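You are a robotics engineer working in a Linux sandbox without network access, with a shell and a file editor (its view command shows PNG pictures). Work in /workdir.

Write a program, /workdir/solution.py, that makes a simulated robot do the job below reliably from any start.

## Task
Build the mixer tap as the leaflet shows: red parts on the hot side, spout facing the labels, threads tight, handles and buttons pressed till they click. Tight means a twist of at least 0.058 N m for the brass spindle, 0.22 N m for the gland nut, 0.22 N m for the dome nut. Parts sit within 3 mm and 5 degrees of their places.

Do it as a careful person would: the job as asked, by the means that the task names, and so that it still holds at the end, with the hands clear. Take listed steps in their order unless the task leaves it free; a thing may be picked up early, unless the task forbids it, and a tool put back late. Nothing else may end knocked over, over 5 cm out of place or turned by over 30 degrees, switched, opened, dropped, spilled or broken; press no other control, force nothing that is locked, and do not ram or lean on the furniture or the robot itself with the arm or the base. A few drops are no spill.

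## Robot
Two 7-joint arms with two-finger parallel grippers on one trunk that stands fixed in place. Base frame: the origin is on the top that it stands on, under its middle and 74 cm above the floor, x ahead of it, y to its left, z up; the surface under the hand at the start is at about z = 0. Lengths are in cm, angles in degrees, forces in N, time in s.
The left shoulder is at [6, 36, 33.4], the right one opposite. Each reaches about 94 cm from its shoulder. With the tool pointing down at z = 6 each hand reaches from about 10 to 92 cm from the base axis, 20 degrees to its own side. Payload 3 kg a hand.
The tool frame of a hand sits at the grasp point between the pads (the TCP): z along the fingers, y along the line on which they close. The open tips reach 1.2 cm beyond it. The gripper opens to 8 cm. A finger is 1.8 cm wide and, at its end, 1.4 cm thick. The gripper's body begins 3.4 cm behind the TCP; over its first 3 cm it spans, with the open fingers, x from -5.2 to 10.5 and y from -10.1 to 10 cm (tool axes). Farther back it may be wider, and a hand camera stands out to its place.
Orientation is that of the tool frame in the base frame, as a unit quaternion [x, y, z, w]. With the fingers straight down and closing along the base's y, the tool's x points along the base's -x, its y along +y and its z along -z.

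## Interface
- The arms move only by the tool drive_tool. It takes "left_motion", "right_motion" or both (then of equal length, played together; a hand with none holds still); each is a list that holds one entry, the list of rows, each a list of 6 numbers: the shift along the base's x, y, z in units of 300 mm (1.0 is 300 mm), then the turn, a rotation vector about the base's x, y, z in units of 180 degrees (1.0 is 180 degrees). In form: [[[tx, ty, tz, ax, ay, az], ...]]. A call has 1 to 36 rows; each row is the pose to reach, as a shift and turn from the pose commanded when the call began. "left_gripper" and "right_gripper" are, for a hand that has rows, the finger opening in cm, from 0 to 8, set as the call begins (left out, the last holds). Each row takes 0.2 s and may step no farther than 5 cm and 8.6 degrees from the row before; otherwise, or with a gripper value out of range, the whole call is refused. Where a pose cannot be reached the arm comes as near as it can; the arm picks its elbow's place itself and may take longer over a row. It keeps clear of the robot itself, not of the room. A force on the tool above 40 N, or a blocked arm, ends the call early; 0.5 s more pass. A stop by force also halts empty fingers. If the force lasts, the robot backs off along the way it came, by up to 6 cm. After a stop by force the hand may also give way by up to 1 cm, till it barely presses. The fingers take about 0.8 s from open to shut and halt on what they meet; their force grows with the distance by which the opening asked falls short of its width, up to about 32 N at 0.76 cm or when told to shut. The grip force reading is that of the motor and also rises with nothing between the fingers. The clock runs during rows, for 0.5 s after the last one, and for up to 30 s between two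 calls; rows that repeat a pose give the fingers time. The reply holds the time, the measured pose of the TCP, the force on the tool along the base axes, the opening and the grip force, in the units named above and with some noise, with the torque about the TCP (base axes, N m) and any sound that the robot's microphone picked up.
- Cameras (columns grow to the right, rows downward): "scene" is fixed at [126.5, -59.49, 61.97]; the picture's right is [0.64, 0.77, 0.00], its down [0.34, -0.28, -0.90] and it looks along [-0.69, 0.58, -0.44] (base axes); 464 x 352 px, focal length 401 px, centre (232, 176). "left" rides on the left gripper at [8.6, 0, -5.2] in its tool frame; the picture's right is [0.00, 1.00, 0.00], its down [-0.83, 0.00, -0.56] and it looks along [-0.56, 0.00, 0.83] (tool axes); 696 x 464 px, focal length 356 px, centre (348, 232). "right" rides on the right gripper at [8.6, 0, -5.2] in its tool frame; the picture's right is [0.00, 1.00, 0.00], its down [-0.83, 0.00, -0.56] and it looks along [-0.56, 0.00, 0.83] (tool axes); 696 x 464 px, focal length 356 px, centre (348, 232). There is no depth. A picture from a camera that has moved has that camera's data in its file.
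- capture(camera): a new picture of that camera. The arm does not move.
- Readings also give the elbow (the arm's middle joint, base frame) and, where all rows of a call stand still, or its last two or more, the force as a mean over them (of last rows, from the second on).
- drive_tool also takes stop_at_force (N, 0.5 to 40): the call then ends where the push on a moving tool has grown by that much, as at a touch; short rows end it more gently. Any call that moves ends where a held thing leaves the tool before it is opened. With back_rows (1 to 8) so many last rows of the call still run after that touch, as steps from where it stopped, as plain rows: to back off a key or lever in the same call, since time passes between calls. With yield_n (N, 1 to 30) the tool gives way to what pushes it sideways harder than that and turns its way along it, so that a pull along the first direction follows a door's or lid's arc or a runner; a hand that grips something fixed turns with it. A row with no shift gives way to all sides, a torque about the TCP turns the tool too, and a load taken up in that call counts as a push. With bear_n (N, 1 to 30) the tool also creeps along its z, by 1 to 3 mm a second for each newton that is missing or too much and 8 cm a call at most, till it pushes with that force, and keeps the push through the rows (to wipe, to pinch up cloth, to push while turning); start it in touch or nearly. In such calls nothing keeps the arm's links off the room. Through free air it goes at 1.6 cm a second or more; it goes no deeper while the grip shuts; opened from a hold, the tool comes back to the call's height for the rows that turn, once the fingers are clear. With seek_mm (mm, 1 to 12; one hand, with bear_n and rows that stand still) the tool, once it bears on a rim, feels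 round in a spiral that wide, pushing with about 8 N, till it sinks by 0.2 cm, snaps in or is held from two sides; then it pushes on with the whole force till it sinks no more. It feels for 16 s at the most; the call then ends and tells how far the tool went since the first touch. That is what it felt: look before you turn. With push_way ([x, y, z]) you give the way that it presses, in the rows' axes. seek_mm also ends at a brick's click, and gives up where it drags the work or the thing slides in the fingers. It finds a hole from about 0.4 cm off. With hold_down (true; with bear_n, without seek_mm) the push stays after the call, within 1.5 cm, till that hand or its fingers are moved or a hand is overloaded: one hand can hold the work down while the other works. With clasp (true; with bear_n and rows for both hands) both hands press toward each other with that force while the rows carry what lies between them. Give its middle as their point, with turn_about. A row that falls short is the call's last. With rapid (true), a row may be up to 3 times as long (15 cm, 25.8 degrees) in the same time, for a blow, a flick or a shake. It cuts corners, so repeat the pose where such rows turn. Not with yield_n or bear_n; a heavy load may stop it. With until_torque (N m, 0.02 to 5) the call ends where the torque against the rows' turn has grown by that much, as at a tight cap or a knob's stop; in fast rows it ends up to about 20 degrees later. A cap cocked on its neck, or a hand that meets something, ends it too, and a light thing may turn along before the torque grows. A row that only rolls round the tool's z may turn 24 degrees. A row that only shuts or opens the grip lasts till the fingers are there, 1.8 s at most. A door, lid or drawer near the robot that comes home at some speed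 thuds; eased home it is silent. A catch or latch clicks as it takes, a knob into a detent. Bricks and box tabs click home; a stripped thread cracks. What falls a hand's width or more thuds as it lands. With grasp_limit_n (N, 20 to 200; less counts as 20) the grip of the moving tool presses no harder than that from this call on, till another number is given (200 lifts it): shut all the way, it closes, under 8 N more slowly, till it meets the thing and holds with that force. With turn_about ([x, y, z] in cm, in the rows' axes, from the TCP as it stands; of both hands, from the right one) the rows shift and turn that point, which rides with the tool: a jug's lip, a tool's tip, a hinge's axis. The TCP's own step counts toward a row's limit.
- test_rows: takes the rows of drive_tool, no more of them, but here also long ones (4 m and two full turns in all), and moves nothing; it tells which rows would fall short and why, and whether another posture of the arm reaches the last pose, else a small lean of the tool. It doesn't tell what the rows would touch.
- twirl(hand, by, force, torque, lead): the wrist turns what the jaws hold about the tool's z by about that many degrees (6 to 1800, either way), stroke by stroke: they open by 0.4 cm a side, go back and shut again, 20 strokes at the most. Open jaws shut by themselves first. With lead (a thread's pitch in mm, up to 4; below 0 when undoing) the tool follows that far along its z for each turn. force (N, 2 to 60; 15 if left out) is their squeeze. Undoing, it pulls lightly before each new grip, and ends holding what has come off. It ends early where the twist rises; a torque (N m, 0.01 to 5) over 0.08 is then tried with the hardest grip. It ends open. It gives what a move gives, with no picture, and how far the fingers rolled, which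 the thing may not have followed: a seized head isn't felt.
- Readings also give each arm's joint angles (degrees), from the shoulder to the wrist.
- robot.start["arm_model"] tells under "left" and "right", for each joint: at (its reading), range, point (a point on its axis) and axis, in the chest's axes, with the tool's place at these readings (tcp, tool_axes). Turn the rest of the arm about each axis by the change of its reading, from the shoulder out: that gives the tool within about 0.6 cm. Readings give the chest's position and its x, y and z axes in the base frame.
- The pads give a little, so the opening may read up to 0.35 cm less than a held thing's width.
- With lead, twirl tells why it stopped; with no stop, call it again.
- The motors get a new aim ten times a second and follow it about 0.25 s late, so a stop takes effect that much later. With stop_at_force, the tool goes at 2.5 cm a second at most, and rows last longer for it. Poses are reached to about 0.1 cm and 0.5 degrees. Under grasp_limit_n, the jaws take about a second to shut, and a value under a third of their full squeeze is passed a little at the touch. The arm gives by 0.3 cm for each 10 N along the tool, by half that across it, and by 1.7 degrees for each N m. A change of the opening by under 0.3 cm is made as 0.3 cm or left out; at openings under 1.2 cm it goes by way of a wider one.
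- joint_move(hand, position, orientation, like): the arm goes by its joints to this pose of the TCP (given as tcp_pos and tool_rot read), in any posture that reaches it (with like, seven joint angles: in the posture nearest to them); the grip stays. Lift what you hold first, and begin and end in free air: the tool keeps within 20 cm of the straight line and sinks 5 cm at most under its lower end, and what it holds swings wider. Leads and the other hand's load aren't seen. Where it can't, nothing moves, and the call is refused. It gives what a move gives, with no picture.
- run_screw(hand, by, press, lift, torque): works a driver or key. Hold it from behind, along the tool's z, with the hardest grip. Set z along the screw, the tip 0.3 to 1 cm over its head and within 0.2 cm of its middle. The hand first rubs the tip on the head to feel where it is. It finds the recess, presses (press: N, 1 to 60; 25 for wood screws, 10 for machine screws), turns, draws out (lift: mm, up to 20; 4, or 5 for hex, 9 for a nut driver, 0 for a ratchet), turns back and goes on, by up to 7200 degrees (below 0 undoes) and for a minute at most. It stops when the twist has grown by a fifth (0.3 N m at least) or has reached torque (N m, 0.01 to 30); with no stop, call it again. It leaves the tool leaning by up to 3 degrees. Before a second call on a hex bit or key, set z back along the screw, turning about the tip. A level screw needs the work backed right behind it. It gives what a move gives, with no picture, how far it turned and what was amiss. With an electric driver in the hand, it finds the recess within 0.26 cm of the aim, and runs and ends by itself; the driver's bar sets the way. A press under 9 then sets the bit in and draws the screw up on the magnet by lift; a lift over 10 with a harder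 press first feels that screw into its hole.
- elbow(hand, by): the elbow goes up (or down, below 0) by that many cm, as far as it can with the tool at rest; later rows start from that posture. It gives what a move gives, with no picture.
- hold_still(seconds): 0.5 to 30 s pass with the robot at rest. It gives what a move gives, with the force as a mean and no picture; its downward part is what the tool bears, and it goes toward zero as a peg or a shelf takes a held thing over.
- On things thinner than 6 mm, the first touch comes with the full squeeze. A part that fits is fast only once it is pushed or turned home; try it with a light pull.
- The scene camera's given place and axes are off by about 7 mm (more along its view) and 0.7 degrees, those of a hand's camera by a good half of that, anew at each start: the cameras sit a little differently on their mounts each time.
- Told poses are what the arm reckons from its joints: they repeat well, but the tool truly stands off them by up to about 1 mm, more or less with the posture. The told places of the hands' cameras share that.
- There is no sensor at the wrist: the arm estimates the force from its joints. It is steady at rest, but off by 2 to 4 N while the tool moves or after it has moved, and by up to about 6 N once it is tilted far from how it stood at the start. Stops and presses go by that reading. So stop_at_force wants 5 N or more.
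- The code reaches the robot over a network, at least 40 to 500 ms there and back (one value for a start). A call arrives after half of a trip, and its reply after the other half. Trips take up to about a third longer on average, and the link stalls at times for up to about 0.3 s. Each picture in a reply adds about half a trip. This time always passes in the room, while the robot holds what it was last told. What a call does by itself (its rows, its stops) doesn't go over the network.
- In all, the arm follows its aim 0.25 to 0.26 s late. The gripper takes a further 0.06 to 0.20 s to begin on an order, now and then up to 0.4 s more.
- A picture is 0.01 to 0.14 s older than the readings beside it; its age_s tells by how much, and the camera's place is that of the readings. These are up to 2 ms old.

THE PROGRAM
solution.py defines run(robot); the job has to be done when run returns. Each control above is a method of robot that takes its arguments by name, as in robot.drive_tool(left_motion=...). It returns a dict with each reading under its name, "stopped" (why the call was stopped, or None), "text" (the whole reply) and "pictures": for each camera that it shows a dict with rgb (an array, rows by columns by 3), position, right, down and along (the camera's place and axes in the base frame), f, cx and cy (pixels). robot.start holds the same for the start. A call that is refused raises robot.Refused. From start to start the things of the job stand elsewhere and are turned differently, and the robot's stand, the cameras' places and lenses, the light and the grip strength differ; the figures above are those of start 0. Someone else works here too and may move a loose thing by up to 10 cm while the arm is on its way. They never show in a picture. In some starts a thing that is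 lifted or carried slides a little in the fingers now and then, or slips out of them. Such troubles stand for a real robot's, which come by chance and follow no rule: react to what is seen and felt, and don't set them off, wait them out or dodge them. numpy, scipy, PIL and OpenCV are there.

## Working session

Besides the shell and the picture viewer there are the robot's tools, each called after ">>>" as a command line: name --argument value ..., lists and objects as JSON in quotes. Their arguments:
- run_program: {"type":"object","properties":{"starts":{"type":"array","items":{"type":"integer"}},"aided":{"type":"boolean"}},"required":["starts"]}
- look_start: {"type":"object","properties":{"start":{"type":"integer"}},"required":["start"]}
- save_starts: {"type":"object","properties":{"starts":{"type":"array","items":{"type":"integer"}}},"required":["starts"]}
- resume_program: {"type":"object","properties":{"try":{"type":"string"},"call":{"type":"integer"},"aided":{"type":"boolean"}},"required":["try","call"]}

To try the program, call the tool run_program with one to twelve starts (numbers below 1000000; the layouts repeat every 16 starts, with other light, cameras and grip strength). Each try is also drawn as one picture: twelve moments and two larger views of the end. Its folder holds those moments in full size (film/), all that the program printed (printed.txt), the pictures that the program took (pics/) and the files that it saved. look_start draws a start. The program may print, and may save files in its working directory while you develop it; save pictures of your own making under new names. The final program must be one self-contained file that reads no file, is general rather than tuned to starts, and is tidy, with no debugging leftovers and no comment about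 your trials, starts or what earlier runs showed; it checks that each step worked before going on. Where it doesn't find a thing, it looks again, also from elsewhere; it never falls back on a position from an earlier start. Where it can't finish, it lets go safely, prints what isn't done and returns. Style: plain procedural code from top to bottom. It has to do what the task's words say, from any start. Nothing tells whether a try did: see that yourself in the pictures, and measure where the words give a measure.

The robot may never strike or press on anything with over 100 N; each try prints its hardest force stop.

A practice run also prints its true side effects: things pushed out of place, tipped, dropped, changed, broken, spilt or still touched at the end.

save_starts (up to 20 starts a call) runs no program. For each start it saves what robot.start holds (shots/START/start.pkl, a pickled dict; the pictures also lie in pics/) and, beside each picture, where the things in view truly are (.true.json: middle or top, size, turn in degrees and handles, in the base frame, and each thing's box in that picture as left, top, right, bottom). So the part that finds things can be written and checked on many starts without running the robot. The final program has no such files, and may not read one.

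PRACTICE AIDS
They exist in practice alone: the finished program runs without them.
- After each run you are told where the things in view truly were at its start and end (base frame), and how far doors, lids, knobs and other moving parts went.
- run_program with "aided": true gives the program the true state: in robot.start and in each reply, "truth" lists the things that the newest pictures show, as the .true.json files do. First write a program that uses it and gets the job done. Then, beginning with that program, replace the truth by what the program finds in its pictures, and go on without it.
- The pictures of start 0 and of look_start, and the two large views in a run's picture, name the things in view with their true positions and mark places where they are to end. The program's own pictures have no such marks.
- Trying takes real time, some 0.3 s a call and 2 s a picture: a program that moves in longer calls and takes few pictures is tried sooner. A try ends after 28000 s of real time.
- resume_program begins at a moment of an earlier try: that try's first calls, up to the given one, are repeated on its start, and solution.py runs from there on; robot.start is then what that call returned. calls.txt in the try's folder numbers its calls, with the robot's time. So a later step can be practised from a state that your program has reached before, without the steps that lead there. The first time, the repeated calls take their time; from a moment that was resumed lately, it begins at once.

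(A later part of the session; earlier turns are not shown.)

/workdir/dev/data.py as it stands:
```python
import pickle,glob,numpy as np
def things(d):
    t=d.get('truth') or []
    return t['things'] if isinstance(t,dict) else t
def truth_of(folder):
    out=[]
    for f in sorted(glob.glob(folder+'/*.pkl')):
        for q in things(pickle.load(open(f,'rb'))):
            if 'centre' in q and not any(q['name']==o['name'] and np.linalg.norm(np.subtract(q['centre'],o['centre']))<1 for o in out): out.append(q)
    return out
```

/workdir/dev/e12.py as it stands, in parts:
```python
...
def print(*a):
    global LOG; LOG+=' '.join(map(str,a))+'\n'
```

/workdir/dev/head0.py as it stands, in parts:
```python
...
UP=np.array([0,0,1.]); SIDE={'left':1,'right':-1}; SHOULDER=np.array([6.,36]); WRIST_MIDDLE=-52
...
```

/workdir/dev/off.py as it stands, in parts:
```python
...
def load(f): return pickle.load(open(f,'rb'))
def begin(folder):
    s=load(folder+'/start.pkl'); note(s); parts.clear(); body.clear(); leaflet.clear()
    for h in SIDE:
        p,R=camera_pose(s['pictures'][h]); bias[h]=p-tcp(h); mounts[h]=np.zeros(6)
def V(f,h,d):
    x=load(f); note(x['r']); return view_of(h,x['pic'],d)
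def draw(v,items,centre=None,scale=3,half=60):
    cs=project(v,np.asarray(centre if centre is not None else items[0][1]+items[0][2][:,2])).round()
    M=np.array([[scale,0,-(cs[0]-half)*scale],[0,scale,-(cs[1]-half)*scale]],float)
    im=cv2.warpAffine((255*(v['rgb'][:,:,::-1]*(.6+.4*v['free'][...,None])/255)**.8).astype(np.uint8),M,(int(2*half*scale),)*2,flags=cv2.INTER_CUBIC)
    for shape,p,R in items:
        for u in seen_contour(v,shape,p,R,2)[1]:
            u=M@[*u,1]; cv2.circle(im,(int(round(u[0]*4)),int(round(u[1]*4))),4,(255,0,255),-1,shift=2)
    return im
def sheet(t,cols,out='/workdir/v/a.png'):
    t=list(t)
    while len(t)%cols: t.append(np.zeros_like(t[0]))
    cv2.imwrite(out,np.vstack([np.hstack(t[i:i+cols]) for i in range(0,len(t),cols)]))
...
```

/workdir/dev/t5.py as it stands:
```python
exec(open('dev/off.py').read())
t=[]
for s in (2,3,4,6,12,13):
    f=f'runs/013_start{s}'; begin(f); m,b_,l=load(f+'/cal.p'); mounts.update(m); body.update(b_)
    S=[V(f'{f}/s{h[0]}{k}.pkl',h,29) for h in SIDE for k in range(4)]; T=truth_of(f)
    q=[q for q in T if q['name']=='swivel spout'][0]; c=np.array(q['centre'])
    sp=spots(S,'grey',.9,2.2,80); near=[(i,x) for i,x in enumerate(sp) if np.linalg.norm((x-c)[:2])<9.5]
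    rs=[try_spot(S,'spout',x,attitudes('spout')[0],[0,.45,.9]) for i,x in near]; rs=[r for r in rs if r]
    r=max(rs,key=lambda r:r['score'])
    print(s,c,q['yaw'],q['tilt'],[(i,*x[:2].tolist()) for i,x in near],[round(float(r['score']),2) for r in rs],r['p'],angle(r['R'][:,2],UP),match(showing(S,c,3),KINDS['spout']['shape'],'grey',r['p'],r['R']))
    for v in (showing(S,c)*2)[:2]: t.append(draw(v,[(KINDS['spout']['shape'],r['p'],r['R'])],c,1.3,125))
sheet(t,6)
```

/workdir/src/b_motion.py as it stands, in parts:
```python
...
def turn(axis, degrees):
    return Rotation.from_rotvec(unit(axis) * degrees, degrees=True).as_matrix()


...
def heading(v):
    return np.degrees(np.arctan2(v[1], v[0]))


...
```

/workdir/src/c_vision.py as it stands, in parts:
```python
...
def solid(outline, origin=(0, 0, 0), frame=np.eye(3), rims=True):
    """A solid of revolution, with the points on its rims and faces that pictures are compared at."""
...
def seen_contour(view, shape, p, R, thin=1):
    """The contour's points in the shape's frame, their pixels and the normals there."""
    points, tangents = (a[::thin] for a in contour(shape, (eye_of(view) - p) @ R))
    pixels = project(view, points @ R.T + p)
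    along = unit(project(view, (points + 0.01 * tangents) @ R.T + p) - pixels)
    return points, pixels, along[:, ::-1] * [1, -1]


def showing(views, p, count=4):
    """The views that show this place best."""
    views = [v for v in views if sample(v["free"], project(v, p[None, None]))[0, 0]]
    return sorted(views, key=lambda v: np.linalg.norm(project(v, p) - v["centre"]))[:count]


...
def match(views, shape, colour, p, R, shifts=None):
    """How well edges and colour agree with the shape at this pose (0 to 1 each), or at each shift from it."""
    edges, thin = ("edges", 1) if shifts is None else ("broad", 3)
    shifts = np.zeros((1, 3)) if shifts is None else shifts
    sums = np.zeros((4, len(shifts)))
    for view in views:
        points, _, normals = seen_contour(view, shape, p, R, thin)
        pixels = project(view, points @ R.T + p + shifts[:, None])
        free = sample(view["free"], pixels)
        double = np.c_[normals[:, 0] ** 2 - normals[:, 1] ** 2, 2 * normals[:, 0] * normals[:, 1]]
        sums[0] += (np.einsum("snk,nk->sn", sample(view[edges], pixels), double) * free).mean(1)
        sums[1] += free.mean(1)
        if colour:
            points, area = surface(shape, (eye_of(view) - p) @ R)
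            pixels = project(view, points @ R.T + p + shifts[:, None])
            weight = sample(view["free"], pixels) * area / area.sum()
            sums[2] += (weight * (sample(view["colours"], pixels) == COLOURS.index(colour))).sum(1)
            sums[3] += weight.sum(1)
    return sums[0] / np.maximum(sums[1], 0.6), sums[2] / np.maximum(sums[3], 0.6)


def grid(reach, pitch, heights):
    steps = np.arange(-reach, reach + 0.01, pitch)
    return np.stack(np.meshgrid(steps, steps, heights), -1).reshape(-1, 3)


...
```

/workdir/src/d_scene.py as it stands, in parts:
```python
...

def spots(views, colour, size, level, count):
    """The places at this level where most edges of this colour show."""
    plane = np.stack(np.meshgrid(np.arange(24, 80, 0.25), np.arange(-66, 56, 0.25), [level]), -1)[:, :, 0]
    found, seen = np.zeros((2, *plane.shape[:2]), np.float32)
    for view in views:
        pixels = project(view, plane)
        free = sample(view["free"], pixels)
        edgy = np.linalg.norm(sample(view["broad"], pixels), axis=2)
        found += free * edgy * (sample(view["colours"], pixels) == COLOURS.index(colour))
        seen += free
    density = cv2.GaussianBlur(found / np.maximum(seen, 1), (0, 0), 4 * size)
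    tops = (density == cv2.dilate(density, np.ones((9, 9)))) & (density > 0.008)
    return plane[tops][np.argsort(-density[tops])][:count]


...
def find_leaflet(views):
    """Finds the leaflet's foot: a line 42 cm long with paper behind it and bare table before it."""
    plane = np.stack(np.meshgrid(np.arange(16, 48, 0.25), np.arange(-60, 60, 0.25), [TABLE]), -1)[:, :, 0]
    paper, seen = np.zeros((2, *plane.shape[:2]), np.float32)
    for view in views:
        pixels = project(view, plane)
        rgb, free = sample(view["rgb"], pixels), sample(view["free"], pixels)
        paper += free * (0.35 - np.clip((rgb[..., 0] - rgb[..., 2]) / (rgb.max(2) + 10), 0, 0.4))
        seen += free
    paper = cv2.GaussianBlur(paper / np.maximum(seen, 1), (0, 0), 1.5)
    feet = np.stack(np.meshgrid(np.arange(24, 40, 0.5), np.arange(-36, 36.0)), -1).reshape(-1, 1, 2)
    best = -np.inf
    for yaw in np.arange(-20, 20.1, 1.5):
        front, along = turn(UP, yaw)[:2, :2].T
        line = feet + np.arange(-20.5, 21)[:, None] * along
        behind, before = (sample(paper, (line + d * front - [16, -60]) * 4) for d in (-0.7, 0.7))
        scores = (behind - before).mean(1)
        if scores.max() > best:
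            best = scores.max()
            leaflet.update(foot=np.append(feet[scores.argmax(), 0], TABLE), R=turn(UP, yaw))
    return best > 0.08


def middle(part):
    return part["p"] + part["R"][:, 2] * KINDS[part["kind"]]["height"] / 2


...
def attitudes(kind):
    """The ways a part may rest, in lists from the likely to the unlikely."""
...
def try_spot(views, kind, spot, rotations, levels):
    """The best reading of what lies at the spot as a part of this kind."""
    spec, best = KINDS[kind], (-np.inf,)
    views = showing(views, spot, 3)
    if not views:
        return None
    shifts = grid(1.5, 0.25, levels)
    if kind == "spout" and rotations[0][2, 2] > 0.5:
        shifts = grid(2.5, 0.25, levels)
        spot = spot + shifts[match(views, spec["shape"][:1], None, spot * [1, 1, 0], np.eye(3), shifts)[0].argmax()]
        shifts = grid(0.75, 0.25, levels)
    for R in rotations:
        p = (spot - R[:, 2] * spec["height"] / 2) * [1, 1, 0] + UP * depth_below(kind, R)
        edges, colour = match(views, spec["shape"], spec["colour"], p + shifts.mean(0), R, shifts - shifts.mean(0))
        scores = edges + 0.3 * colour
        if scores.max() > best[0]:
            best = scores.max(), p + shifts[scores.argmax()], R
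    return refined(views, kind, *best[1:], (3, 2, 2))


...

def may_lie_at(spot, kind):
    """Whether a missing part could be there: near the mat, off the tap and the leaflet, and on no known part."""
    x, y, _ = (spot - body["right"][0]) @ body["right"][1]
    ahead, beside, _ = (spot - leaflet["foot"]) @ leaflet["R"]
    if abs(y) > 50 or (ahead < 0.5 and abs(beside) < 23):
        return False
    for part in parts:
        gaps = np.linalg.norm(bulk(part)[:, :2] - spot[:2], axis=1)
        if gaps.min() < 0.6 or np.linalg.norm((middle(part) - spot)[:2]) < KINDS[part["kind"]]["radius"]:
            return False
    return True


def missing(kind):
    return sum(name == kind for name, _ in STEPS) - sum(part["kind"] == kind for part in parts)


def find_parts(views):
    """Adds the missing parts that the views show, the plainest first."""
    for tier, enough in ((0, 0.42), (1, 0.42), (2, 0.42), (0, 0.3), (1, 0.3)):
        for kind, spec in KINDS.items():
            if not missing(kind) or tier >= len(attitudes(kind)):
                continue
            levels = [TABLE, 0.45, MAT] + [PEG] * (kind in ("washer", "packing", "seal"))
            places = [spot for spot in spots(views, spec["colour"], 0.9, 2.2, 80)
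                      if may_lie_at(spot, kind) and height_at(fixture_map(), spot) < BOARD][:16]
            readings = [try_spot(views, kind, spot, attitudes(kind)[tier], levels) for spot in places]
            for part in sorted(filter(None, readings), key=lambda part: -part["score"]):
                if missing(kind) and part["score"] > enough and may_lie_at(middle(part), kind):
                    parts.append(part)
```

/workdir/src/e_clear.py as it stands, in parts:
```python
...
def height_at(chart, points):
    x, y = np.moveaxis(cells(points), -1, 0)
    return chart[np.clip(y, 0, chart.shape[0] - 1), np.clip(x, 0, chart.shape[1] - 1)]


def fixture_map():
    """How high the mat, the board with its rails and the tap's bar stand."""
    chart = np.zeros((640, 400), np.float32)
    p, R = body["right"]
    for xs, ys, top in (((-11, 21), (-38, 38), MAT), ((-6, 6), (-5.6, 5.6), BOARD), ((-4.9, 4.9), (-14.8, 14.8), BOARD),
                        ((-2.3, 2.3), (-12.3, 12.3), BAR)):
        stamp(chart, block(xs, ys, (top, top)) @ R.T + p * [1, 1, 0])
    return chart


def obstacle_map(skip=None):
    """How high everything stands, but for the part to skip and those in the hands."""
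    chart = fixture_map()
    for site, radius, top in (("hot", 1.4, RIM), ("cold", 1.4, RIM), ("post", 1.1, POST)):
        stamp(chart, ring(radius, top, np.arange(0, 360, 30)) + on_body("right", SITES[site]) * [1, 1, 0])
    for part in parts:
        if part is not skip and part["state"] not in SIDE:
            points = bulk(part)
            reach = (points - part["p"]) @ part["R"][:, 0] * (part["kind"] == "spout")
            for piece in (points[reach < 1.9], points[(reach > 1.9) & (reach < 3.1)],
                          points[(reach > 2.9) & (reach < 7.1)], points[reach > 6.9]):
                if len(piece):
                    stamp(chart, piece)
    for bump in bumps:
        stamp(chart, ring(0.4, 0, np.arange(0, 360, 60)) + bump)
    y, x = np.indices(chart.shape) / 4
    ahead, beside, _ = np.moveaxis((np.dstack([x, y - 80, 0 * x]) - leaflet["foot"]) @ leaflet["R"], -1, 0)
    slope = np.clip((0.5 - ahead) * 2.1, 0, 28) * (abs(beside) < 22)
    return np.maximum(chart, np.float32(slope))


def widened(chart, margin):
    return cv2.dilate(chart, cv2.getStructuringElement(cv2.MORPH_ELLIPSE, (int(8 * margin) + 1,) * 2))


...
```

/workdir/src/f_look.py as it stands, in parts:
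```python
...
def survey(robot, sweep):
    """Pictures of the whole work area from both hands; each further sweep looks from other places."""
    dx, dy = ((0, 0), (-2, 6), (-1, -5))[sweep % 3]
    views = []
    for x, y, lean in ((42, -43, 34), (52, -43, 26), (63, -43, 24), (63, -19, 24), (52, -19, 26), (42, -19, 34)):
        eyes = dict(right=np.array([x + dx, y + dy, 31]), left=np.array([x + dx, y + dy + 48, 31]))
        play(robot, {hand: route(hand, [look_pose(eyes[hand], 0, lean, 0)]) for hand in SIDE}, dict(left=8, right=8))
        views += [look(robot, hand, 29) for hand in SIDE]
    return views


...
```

View /workdir/v/a.png

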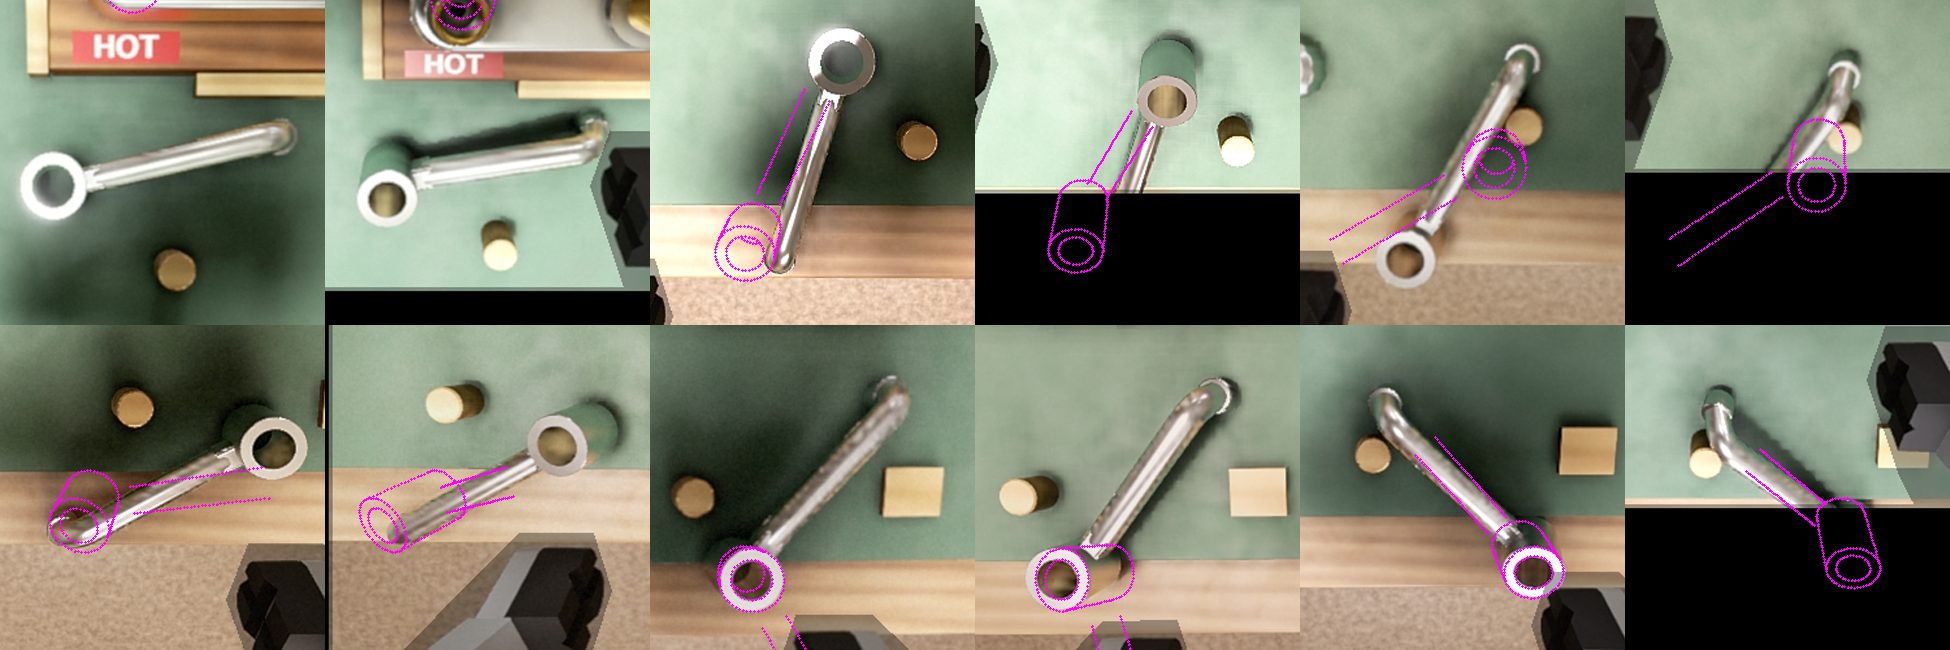

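```bash
cd /workdir && python - <<'E'
s=open('src/d_scene.py').read()
s=s.replace('''    tops = (density == cv2.dilate(density, np.ones((9, 9)))) & (density > 0.008)
    return plane[tops][np.argsort(-density[tops])][:count]
''','''    places = []
    while len(places) < count and density.max() > 0.008:
        row, column = np.unravel_index(density.argmax(), density.shape)
        places.append(plane[row, column])
        cv2.circle(density, (int(column), int(row)), int(10 * size), 0, -1)
    return places
''')
s=s.replace('''def spots(views, colour, size, level, count):
    """The places at this level where most edges of this colour show."""
    plane = np.stack(np.meshgrid(np.arange(24, 80, 0.25), np.arange(-66, 56, 0.25), [level]), -1)[:, :, 0]
''','''def level_plane(level):
    """The cells of a map of the table, 4 to the cm, as points at this level."""
    return np.stack(np.meshgrid(np.arange(400) / 4, np.arange(640) / 4 - 80, [level]), -1)[:, :, 0]


def spots(views, colour, size, level, count, within=1):
    """The places at this level where most edges of this colour show."""
    plane = level_plane(level)
''')
s=s.replace('''(0, 0), 4 * size)
''','''(0, 0), 4 * size) * within
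''')
s=s.replace('''    plane = np.stack(np.meshgrid(np.arange(16, 48, 0.25), np.arange(-60, 60, 0.25), [TABLE]), -1)[:, :, 0]
''','''    plane = level_plane(TABLE)
''').replace('- [16, -60]) * 4','+ [0, 80]) * 4')
a=s.index('def may_lie_at'); b=s.index('def missing')
s=s[:a]+'''def open_ground():
    """Where on the map a missing part could be: on or near the mat, off the tap, the leaflet and known parts."""
    x, y, _ = np.moveaxis((level_plane(0) - body["right"][0]) @ body["right"][1], -1, 0)
    return (widened(obstacle_map(), 0.5) <= MAT + 0.01) & (abs(x - 4) < 24) & (abs(y) < 50)


'''+s[b:]
a=s.index('            places = [spot for'); 
s=s[:a]+'''            readings = [try_spot(views, kind, spot, attitudes(kind)[tier], levels)
                        for spot in spots(views, spec["colour"], 0.9, 2.2, 24, open_ground())]
            for part in sorted(filter(None, readings), key=lambda part: -part["score"]):
                if missing(kind) and part["score"] > enough and height_at(open_ground(), middle(part)):
                    parts.append(part)


'''
s=s.replace('''        spot = spot + shifts[match(views, spec["shape"][:1], None, spot * [1, 1, 0], np.eye(3), shifts)[0].argmax()]
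        shifts = grid(0.75, 0.25, levels)
''','''        hubs = match(views, spec["shape"][:1], None, spot * [1, 1, 0], np.eye(3), shifts)[0]
        if hubs.max() < 0.25:
            return None
        spot, shifts = spot + shifts[hubs.argmax()], grid(0.75, 0.25, levels)
''').replace("shifts = grid(2.5, 0.25, levels)","shifts = grid(2.0, 0.25, levels)")
open('src/d_scene.py','w').write(s)
s=open('src/e_clear.py').read()
s=s.replace('''    y, x = np.indices(chart.shape) / 4
    ahead, beside, _ = np.moveaxis((np.dstack([x, y - 80, 0 * x]) - leaflet["foot"]) @ leaflet["R"], -1, 0)
''','''    ahead, beside, _ = np.moveaxis((level_plane(TABLE) - leaflet["foot"]) @ leaflet["R"], -1, 0)
''')
open('src/e_clear.py','w').write(s)
s=open('src/c_vision.py').read()
s=s.replace('''    return sums[0] / np.maximum(sums[1], 0.6), sums[2] / np.maximum(sums[3], 0.6)
''','''    hidden = 0.4 * (len(views) - sums[1])
    return (sums[0] + 0.15 * hidden) / (sums[1] + hidden), sums[2] / np.maximum(sums[3], 0.6)
''')
open('src/c_vision.py','w').write(s)
s=open('src/f_look.py').read()
s=s.replace('(63, -43, 24), (63, -19, 24)','(64, -43, 15), (64, -19, 15)')
open('src/f_look.py','w').write(s)
s=open('dev/t5.py').read()
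s=s.replace("sp=spots(S,'grey',.9,2.2,80)","leaflet.update(foot=np.array([35,0,0.]),R=np.eye(3)); sp=spots(S,'grey',.9,2.2,60,open_ground())").replace("[(i,*x[:2].tolist()) for i,x in near]","[i for i,x in near]")
open('dev/t5.py','w').write(s)
E
python dev/t5.py
```

```text
Traceback (most recent call last):
  File "/workdir/dev/t5.py", line 9, in <module>
    r=max(rs,key=lambda r:r['score'])
ValueError: max() iterable argument is empty
```

```bash
cd /workdir && python - <<'E'
exec(open('dev/off.py').read())
s=2
f=f'runs/013_start{s}'; begin(f); m,b_,l=load(f+'/cal.p'); mounts.update(m); body.update(b_)
S=[V(f'{f}/s{h[0]}{k}.pkl',h,29) for h in SIDE for k in range(4)]
leaflet.update(foot=np.array([35,0,0.]),R=np.eye(3))
print(open_ground().sum(), obstacle_map().max())
sp=spots(S,'grey',.9,2.2,60,open_ground()); print([x[:2].tolist() for x in sp])
for x in sp:
    if np.linalg.norm(x[:2]-[62,-20])<4:
        sh=grid(2,.25,[0,.45,.9]); vs=showing(S,x,3); print(x,len(vs),[ (m.max().round(2),sh[m.argmax()]) for m in [match(w,KINDS['spout']['shape'][:1],None,x*[1,1,0],np.eye(3),sh)[0] for w in [vs]+[[v] for v in vs]]])
E
```

```text
31956 28.0
[[76.25, 22.75], [75.75, -31.75], [75.75, -28.25], [76.0, 2.0], [75.75, -24.0], [76.5, 25.0], [76.0, -0.5], [76.0, 20.5], [76.0, 4.5], [75.5, -38.0], [76.25, 18.25], [75.5, -21.75], [38.25, -51.0], [76.25, -2.75], [76.0, -34.0], [76.25, -11.25], [76.25, 6.75], [76.75, 27.25], [70.0, -48.5], [36.25, -49.75], [76.0, -9.0], [76.0, -40.25], [76.0, -19.5], [76.0, -17.0], [76.0, 9.0], [37.75, -55.75], [78.25, -0.75], [76.5, -46.5], [76.25, 11.25], [40.25, -55.75], [77.0, 14.25], [78.25, 20.75], [77.0, -26.0], [54.75, -48.25], [65.0, -48.5], [76.25, -42.5], [44.25, -55.75], [39.75, -49.25], [35.75, -53.0], [48.25, -48.75], [72.25, -24.5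], [78.25, 9.25], [39.5, -53.0], [72.25, -34.5], [62.5, -48.5], [44.0, -49.0], [67.75, -48.25], [78.25, -23.25], [57.5, -48.25], [76.5, -13.5], [34.25, -51.0], [78.25, 1.75], [78.5, -48.25], [60.25, -48.75], [42.25, -54.5], [50.5, -49.0], [73.75, -49.0], [74.5, -35.75], [52.75, -55.75], [78.25, 29.0]]
```

```bash
cd /workdir && python - <<'E'
s=open('src/e_clear.py').read()
s=s.replace('''    p, R = body["right"]
    for xs, ys, top in''','''    p, R = body["right"][0] * [1, 1, 0], turn(UP, heading(body["right"][1][:, 0]))
    for xs, ys, top in''').replace('@ R.T + p * [1, 1, 0])','@ R.T + p)')
open('src/e_clear.py','w').write(s)
E
python dev/t5.py
```

```text
2 [ 60.7 -13.9   2.9] -167.0 3 [3, 4, 6, 7, 9, 10, 16] [0.62, 0.62] [ 62.13 -20.15   0.93] 1.6297198359732945 (array([0.61]), array([0.61]))
3 [ 68.4 -19.4   2.5] 73.0 7 [2, 4, 6, 7, 9, 20, 26, 38, 43, 55] [0.45, 0.45, 0.41] [ 62.64 -17.68   1.01] 3.414311933715122 (array([0.45]), array([0.52]))
4 [ 69.4 -21.6   2.4] -120.0 1 [0, 2, 3, 6, 8, 9, 14, 19, 32, 33, 43, 47, 56] [0.54, 0.66, 0.54, 0.54, 0.15, 0.54] [ 74.95 -24.81   0.01] 1.6042702237528421 (array([0.57]), array([0.4]))
6 [ 72.  -11.    2.5] 29.0 7 [2, 4, 6, 8, 10, 13, 17, 21, 35, 40, 43, 44, 48, 58] [0.43, 0.43, 0.42, 0.34, 0.42] [68.87 -5.7   0.91] 2.1409454226126585 (array([0.51]), array([0.39]))
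12 [66.6 -6.   2.9] -130.0 3 [2, 4, 5, 7, 8, 9, 14, 21, 23, 25, 29, 40, 45, 53, 55] [0.42, 0.54, 0.54, 0.54, 0.54, 0.54] [71.56 -9.84  1.07] 1.9852103245897181 (array([0.49]), array([0.4]))
13 [ 69.1 -12.4   2.7] -46.0 20 [0, 1, 4, 7, 9, 12, 16, 24, 28, 36, 37, 40, 51, 54] [0.53, 0.53, 0.53, 0.53] [73.68 -7.75  0.08] 10.03196997566105 (array([0.52]), array([0.43]))
```

View /workdir/v/a.png

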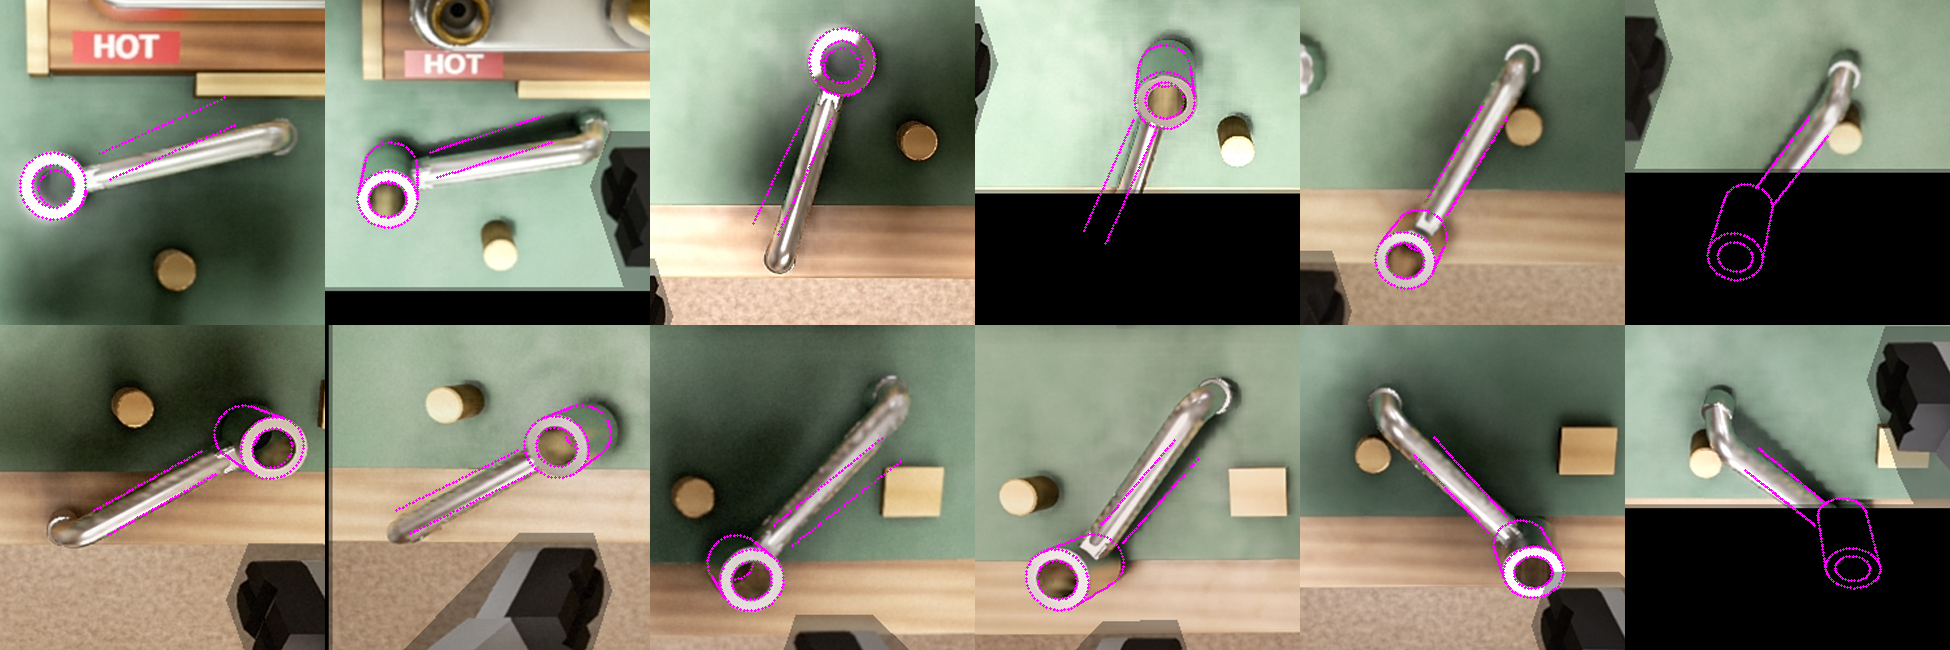

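```bash
cd /workdir && ls runs/01[4-8]*/*.pkl | tr '\n' ' ' && cat > dev/t6.py <<'E'
exec(open('dev/off.py').read())
f='runs/013_start0'; begin(f); m,b_,l=load(f+'/cal.p'); mounts.update(m)
def mk(x):
    h0,sl,r,uo,ho,ro,hh=x
    return [solid(KINDS['spout']['outline']),solid([(0,8.6),(r,8.6),(r,0),(0,0)],(2.4,0,h0),turn([0,1,0],90-sl),rims=False),
      solid([(0,hh),(ro,hh),(ro,0),(0,0)],(uo,0,ho))]
sh=mk([1.75,8,.78,13.6,-.65,1.0,1.0])
Vs=[V(f'runs/{n}.pkl','right',18) for n in ('004_start0/spout_a','004_start0/spout_b','014_start0/s_over')]
p=np.array([72.03,-1.58,.93]); R=Rotation.from_rotvec([-.013,-.05,0]).as_matrix()@turn(UP,165)
t=[draw(v,[(sh,p,R)],p+R@[6.4,0,1.6],1.5,210) for v in Vs]
for n in ('017_start0/p_over','017_start0/p_done','018_start0/p_done'):
    try:
        v=V(f'runs/{n}.pkl','right',18); q=[q for q in things(load(f'runs/{n}.pkl')) if 'swivel' in q['name']]; print(n,q,v['p'])
        R=turn(UP,q[0]['yaw']-90)@turn([0,1,0],q[0]['tilt']); R=R if R[0,0]>0 else turn(UP,180)@R; p=np.array([50.5,-1,6.2 if 'done' in n else v['p'][2]-4.1])
        t.append(draw(v,[(sh,p,R)],p+R@[6.4,0,1.6],1.5,210))
    except Exception as e: print(n,e)
sheet(t,3)
E
python dev/t6.py
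```

```text
runs/014_start0/d_done.pkl runs/014_start0/d_held.pkl runs/014_start0/d_over.pkl runs/014_start0/p_done.pkl runs/014_start0/p_held.pkl runs/014_start0/p_over.pkl runs/014_start0/s_done.pkl runs/014_start0/s_held.pkl runs/014_start0/s_over.pkl runs/015_start0/a_held.pkl runs/015_start0/d_done.pkl runs/015_start0/d_held.pkl runs/015_start0/d_over.pkl runs/015_start0/p_done.pkl runs/015_start0/p_held.pkl runs/015_start0/p_over.pkl runs/015_start0/s_held.pkl runs/015_start16/a_held.pkl runs/015_start16/d_done.pkl runs/015_start16/d_held.pkl runs/015_start16/d_over.pkl runs/015_start16/p_done.pkl runs/015_start16/p_held.pkl runs/015_start16/p_over.pkl runs/015_start16/s_held.pkl runs/016_start0/s_done.pkl runs/016_start0/s_held.pkl runs/016_start0/s_in.pkl runs/016_start0/s_over.pkl runs/017_start0/b_done.pkl runs/017_start0/s_done.pkl runs/017_start0/s_in.pkl runs/017_start32/b_done.pkl runs/017_start32/s_done.pkl runs/017_start32/s_in.pkl runs/018_start0/p_done.pkl runs/018_start0/p_over.pkl runs/018_start0/s_done.pkl runs/018_start0/s_in.pkl runs/018_start32/p_done.pkl runs/018_start32/p_over.pkl runs/018_start32/s_done.pkl runs/018_start32/s_in.pkl 017_start0/p_over [Errno 2] No such file or directory: 'runs/017_start0/p_over.pkl'
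017_start0/p_done [Errno 2] No such file or directory: 'runs/017_start0/p_done.pkl'
018_start0/p_done [{'name': 'swivel spout', 'centre': [57.0, -1.0, 8.2], 'size': [3.6, 16.4, 4.4], 'yaw': 90.0, 'tilt': 2, 'foot_top_z': [5.7, 10.8]}] [50.49 -0.98 17.73]
```

```bash
cd /workdir && ls && wc -l src/*.py dev/*.py && cat build.sh && cat src/a_head.py src/b_motion.py
```

```text
build.sh
dev
pics
runs
shots
solution.py
src
start0
v
    83 src/a_head.py
   143 src/b_motion.py
   234 src/c_vision.py
   172 src/d_scene.py
   135 src/e_clear.py
   135 src/f_look.py
   182 src/g_handle.py
   215 src/h_steps.py
    50 dev/ba.py
    19 dev/c1.py
    10 dev/data.py
    23 dev/e1.py
    22 dev/e10.py
    29 dev/e11.py
    23 dev/e12.py
    31 dev/e2.py
    38 dev/e3.py
    49 dev/e4.py
    18 dev/e5.py
    40 dev/e6.py
    24 dev/e7.py
    16 dev/e7h.py
     9 dev/e8.py
    19 dev/e9.py
    27 dev/e9h.py
    19 dev/head0.py
    50 dev/lib0.py
    22 dev/m1.py
    28 dev/m2.py
    25 dev/m3.py
    20 dev/m4.py
    13 dev/mont.py
   139 dev/motion.py
    34 dev/off.py
    18 dev/r1.py
     7 dev/show.py
    14 dev/t1.py
    14 dev/t2.py
    20 dev/t3.py
    10 dev/t4.py
    12 dev/t5.py
    17 dev/t6.py
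   145 dev/vis0.py
    65 dev/wrap.py
  2418 total
#!/bin/sh
# usage: build.sh [extra files appended after the program]
cd /workdir && cat src/[a-z]_*.py "$@" > solution.py && python -m py_compile solution.py && wc -l solution.py
"""Builds the mixer tap: finds the parts with the hand cameras and fits them in the leaflet's order.

Lengths are in cm, angles in degrees, forces in N. A pose is a position p and a rotation matrix R.
A part's p is the middle of its foot, and the last column of its R points from the foot to the top.
"""
import cv2
import numpy as np
from scipy.optimize import least_squares
from scipy.spatial.transform import Rotation

UP = np.array([0.0, 0.0, 1.0])
SIDE = {"left": 1, "right": -1}
OTHER = {"left": "right", "right": "left"}
SHOULDER = np.array([6.0, 36.0])
WRIST_MIDDLE = -52
TIP = 1.2

# The hand camera in the tool frame.
MOUNT = np.array([8.635, 0.0, -5.205])
MOUNT_AXES = Rotation.from_euler("zy", [90, -34.22], degrees=True).as_matrix()

# Heights of what things rest on, and the places on the tap body: its x axis points to the labels.
TABLE, MAT, PEG, BOARD, BAR, RIM, POST = 0.0, 0.9, 2.0, 2.3, 5.7, 7.9, 10.8
SITES = {"hot": np.array([0, -10.15, 0]), "cold": np.array([0, 10.15, 0]), "post": np.zeros(3)}

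# For each kind of part:
#   outline  its cross-section as (radius, height) corners, clockwise
#   grip     the height of the TCP over its foot     width    what the jaws read on it
#   entered  its foot is lower once it has found its way in
#   seat     the height of its foot when it is fitted
#   probe    the jaws' opening for feeling its top
#   thread   the lead in mm, the turns, and the torques in N m to run it down and to tighten it
VALVE = dict(outline=[(0, 3.2), (0.25, 3.2), (0.25, 0.58), (0.6, 0.58), (0.6, 0.48), (0.94, 0.48), (0.94, 0), (0, 0)],
             grip=3.55, width=0.46, squeeze=20, entered=7.0, seat=5.5, probe=0)
BUTTON = dict(outline=[(0, 1.55), (0.44, 1.51), (0.76, 1.42), (1.09, 1.28), (1.09, 0.55), (0.66, 0.55), (0.66, 0),
                       (0, 0)],
              grip=1.85, width=2.1, squeeze=200, entered=13.4, seat=12.73, probe=0)
KINDS = {
    "seal": dict(outline=[(1.15, 0.5), (1.78, 0.5), (1.78, 0), (1.15, 0)], colour="grey",
                 grip=0.7, width=3.25, squeeze=200, entered=10.3, seat=5.7, probe=2.5),
    "handle": dict(outline=[(0.72, 3.4), (1.78, 3.4), (2.3, 2.8), (2.3, 0.85), (1.55, 0), (0.72, 0)], colour="grey",
                   grip=2.3, width=4.7, squeeze=200, entered=11.3, seat=9.9, probe=1.6),
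    "gland nut": dict(outline=[(0.65, 2.2), (1.4, 2.2), (1.82, 1.87), (1.82, 0), (1.36, 0), (1.36, 1.8), (0.65, 1.8)],
                      colour="grey", grip=1.9, width=3.6, squeeze=200, entered=7.75, seat=7.0, probe=1.6,
                      thread=(1.7, 3.0, 0.26, 0.32)),
    "spout": dict(outline=[(1.12, 3.75), (1.77, 3.75), (1.77, 0), (1.12, 0)], colour="grey",
                  grip=4.1, width=3.49, squeeze=200, entered=6.6, seat=6.2, probe=2.4),
    "dome nut": dict(outline=[(0, 2.0), (0.6, 1.93), (1.1, 1.72), (1.5, 1.4), (1.76, 1.1), (1.76, 0), (0.7, 0),
                              (0.7, 1.2), (0, 1.2)],
                     colour="grey", grip=1.35, width=3.5, squeeze=200, entered=11.0, seat=9.9, probe=0,
                     thread=(1.5, 5.6, 0.26, 0.32)),
    "spindle": dict(outline=[(0, 5.8), (0.49, 5.8), (0.49, 4.7), (0.55, 4.7), (0.55, 1.55), (0.92, 1.55), (0.92, 0),
                             (0, 0)],
                    colour="brass", grip=5.2, width=1.09, squeeze=200, entered=7.5, seat=6.2, probe=0,
                    thread=(3.0, 2.9, 0.075, 0.09)),
    "washer": dict(outline=[(0.65, 0.2), (1.22, 0.2), (1.22, 0), (0.65, 0)], colour="brass",
                   grip=0.6, width=2.39, squeeze=20, entered=11.4, seat=7.9, probe=1.4),
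    "packing": dict(outline=[(0.64, 0.8), (0.85, 0.8), (1.18, 0.15), (1.18, 0), (0.64, 0)], colour="black",
                    grip=0.7, width=2.29, squeeze=20, entered=11.4, seat=8.1, probe=1.3),
    "red valve": dict(VALVE, colour="red"),
    "black valve": dict(VALVE, colour="black"),
    "red button": dict(BUTTON, colour="red"),
    "blue button": dict(BUTTON, colour="blue"),
}
COLOURS = ["other", "red", "blue", "brass", "black", "grey"]

# The leaflet's order.
STEPS = [("red valve", "hot"), ("black valve", "cold"), ("spindle", "hot"), ("spindle", "cold"),
         ("washer", "hot"), ("washer", "cold"), ("packing", "hot"), ("packing", "cold"),
         ("gland nut", "hot"), ("gland nut", "cold"), ("seal", "post"), ("spout", "post"), ("dome nut", "post"),
         ("handle", "hot"), ("handle", "cold"), ("red button", "hot"), ("blue button", "cold")]

now = {}      # the latest readings
aim = {}      # hand: the pose last commanded
bias = {}     # hand: how far its camera's told place lies off the told TCP
mounts = {}   # hand: the measured turn and shift of its camera on the mount
body = {}     # hand: the pose of the tap body as this hand sees it
leaflet = {}  # the middle of its foot and the way it faces
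parts = []    # the parts found so far: kind, pose, and whether they are loose, fitted or in which hand
bumps = []    # places where the fingertips met something that was not on the map
heard = []    # the replies that told of a click


# ---------------------------------------------------------------- moving

class Trouble(Exception):
    """A step did not work out."""


def unit(v):
    v = np.asarray(v, float)
    return v / (np.linalg.norm(v, axis=-1, keepdims=True) + 1e-12)


def turn(axis, degrees):
    return Rotation.from_rotvec(unit(axis) * degrees, degrees=True).as_matrix()


def angle(a, b):
    return np.degrees(np.arccos(np.clip(unit(a) @ unit(b), -1, 1)))


def heading(v):
    return np.degrees(np.arctan2(v[1], v[0]))


def wrap(degrees):
    return (degrees + 180) % 360 - 180


def swing(a, b):
    """The shortest rotation that takes direction a to direction b."""
    axis = np.cross(a, b)
    return turn(axis if np.linalg.norm(axis) > 1e-9 else [1, 0, 0], angle(a, b))


def down(yaw=0.0, lean=0.0):
    """Fingers down, camera looking toward yaw; a positive lean raises the camera's side."""
    return turn(UP, yaw) @ turn([0, 1, 0], lean + 180)


def tcp(hand):
    return np.array(now[hand + "_tcp_pos"], float)


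def tool(hand):
    return Rotation.from_quat(now[hand + "_tool_rot"]).as_matrix()


def gap(hand):
    return now[hand + "_finger_gap"]


def note(reply):
    now.clear()
    now.update(reply)
    if "snap" in reply["text"] or "click" in reply["text"]:
        heard.append(reply["t"])
    return reply


def resync(hand):
    aim[hand] = (tcp(hand), tool(hand))


def wrist_angle(hand, p, R):
    """Roughly what the last joint reads at this pose, on the branch in the middle of its range."""
    flat = swing(R[:, 2], -UP) @ R
    side = SIDE[hand]
    reach = heading(p[:2] - SHOULDER * [1, side])
    return wrap(side * (heading(-flat[:, 0]) - reach) - WRIST_MIDDLE) + WRIST_MIDDLE


def path(hand, start, goal, step):
    """Poses a row apart from start to goal; the wrist rolls the way that its range allows."""
    (p0, R0), (p1, R1) = start, goal
    flat0, flat1 = swing(R0[:, 2], -UP) @ R0, swing(R1[:, 2], -UP) @ R1
    roll = wrap(heading(flat1[:, 0]) - heading(flat0[:, 0]))
    side = SIDE[hand]
    sweep = wrap(heading(p1[:2] - SHOULDER * [1, side]) - heading(p0[:2] - SHOULDER * [1, side]))
    wanted = side * (wrist_angle(hand, p1, R1) - wrist_angle(hand, p0, R0)) + sweep
    if abs(roll) > 20:
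        roll += 360 * round((wanted - roll) / 360)
    lean = angle(R0[:, 2], R1[:, 2])
    count = int(max(1, np.ceil(np.linalg.norm(p1 - p0) / step), np.ceil(np.hypot(roll, lean) / 8.0)))
    while True:
        poses = [(p0 + (p1 - p0) * s, swing(-UP, R0[:, 2] * (1 - s) + R1[:, 2] * s) @ turn(UP, roll * s) @ flat0)
                 for s in np.arange(count + 1) / count]
        steps = [Rotation.from_matrix(a[1] @ b[1].T).magnitude() for a, b in zip(poses, poses[1:])]
        if np.degrees(max(steps)) < 8.5:
            return poses[1:]
        count += 1


def play(robot, poses, grips=None, **options):
    """Plays rows of poses ({hand: [(position, rotation)]}); False if that ended early."""
    count = max(len(rows) for rows in poses.values())
    poses = {hand: rows + rows[-1:] * (count - len(rows)) for hand, rows in poses.items()}
    for first in range(0, count, 20):
        call = dict(options)
        for hand, rows in poses.items():
            p0, R0 = aim[hand]
            call[hand + "_motion"] = [[
                [*((p - p0) / 30), *(Rotation.from_matrix(R @ R0.T).as_rotvec() / np.pi)]
                for p, R in rows[first:first + 20]]]
            if grips and grips.get(hand) is not None:
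                call[hand + "_gripper"] = float(np.clip(grips[hand], 0, 8))
        reply = note(robot.drive_tool(**call))
        done = not reply["stopped"] and "out of reach" not in reply["text"]
        for hand, rows in poses.items():
            p, R = rows[first:first + 20][-1]
            if not done or "bear_n" in options:
                way = unit(p - aim[hand][0]) if np.linalg.norm(p - aim[hand][0]) > 1e-6 else R[:, 2]
                p = p + way * ((tcp(hand) - p) @ way)
            aim[hand] = (p, R)
            if np.linalg.norm(tcp(hand) - p) > 0.3 or Rotation.from_matrix(tool(hand) @ R.T).magnitude() > 0.02:
                resync(hand)
            elif np.linalg.norm(now[hand + "_force"]) < 5:
                drift = Rotation.from_matrix(tool(hand) @ R.T).as_rotvec()
                aim[hand] = (p + 0.2 * (tcp(hand) - p), Rotation.from_rotvec(0.2 * drift).as_matrix() @ R)
        if not done:
            return False
    return True


def route(hand, goals, step=4.8):
    poses = [aim[hand]]
    for p, R in goals:
        poses += path(hand, poses[-1], (np.asarray(p, float), poses[-1][1] if R is None else R), step)
    return poses[1:]


def move(robot, hand, p, R=None, grip=None, step=4.8, **options):
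    return play(robot, {hand: route(hand, [(p, R)], step)}, {hand: grip}, **options)


def shift(robot, hand, by, grip=None, step=4.8, **options):
    return move(robot, hand, aim[hand][0] + by, None, grip, step, **options)


def jaws(robot, hand, opening, force=200):
    play(robot, {hand: [aim[hand]]}, {hand: opening}, grasp_limit_n=force)
    return gap(hand)
```

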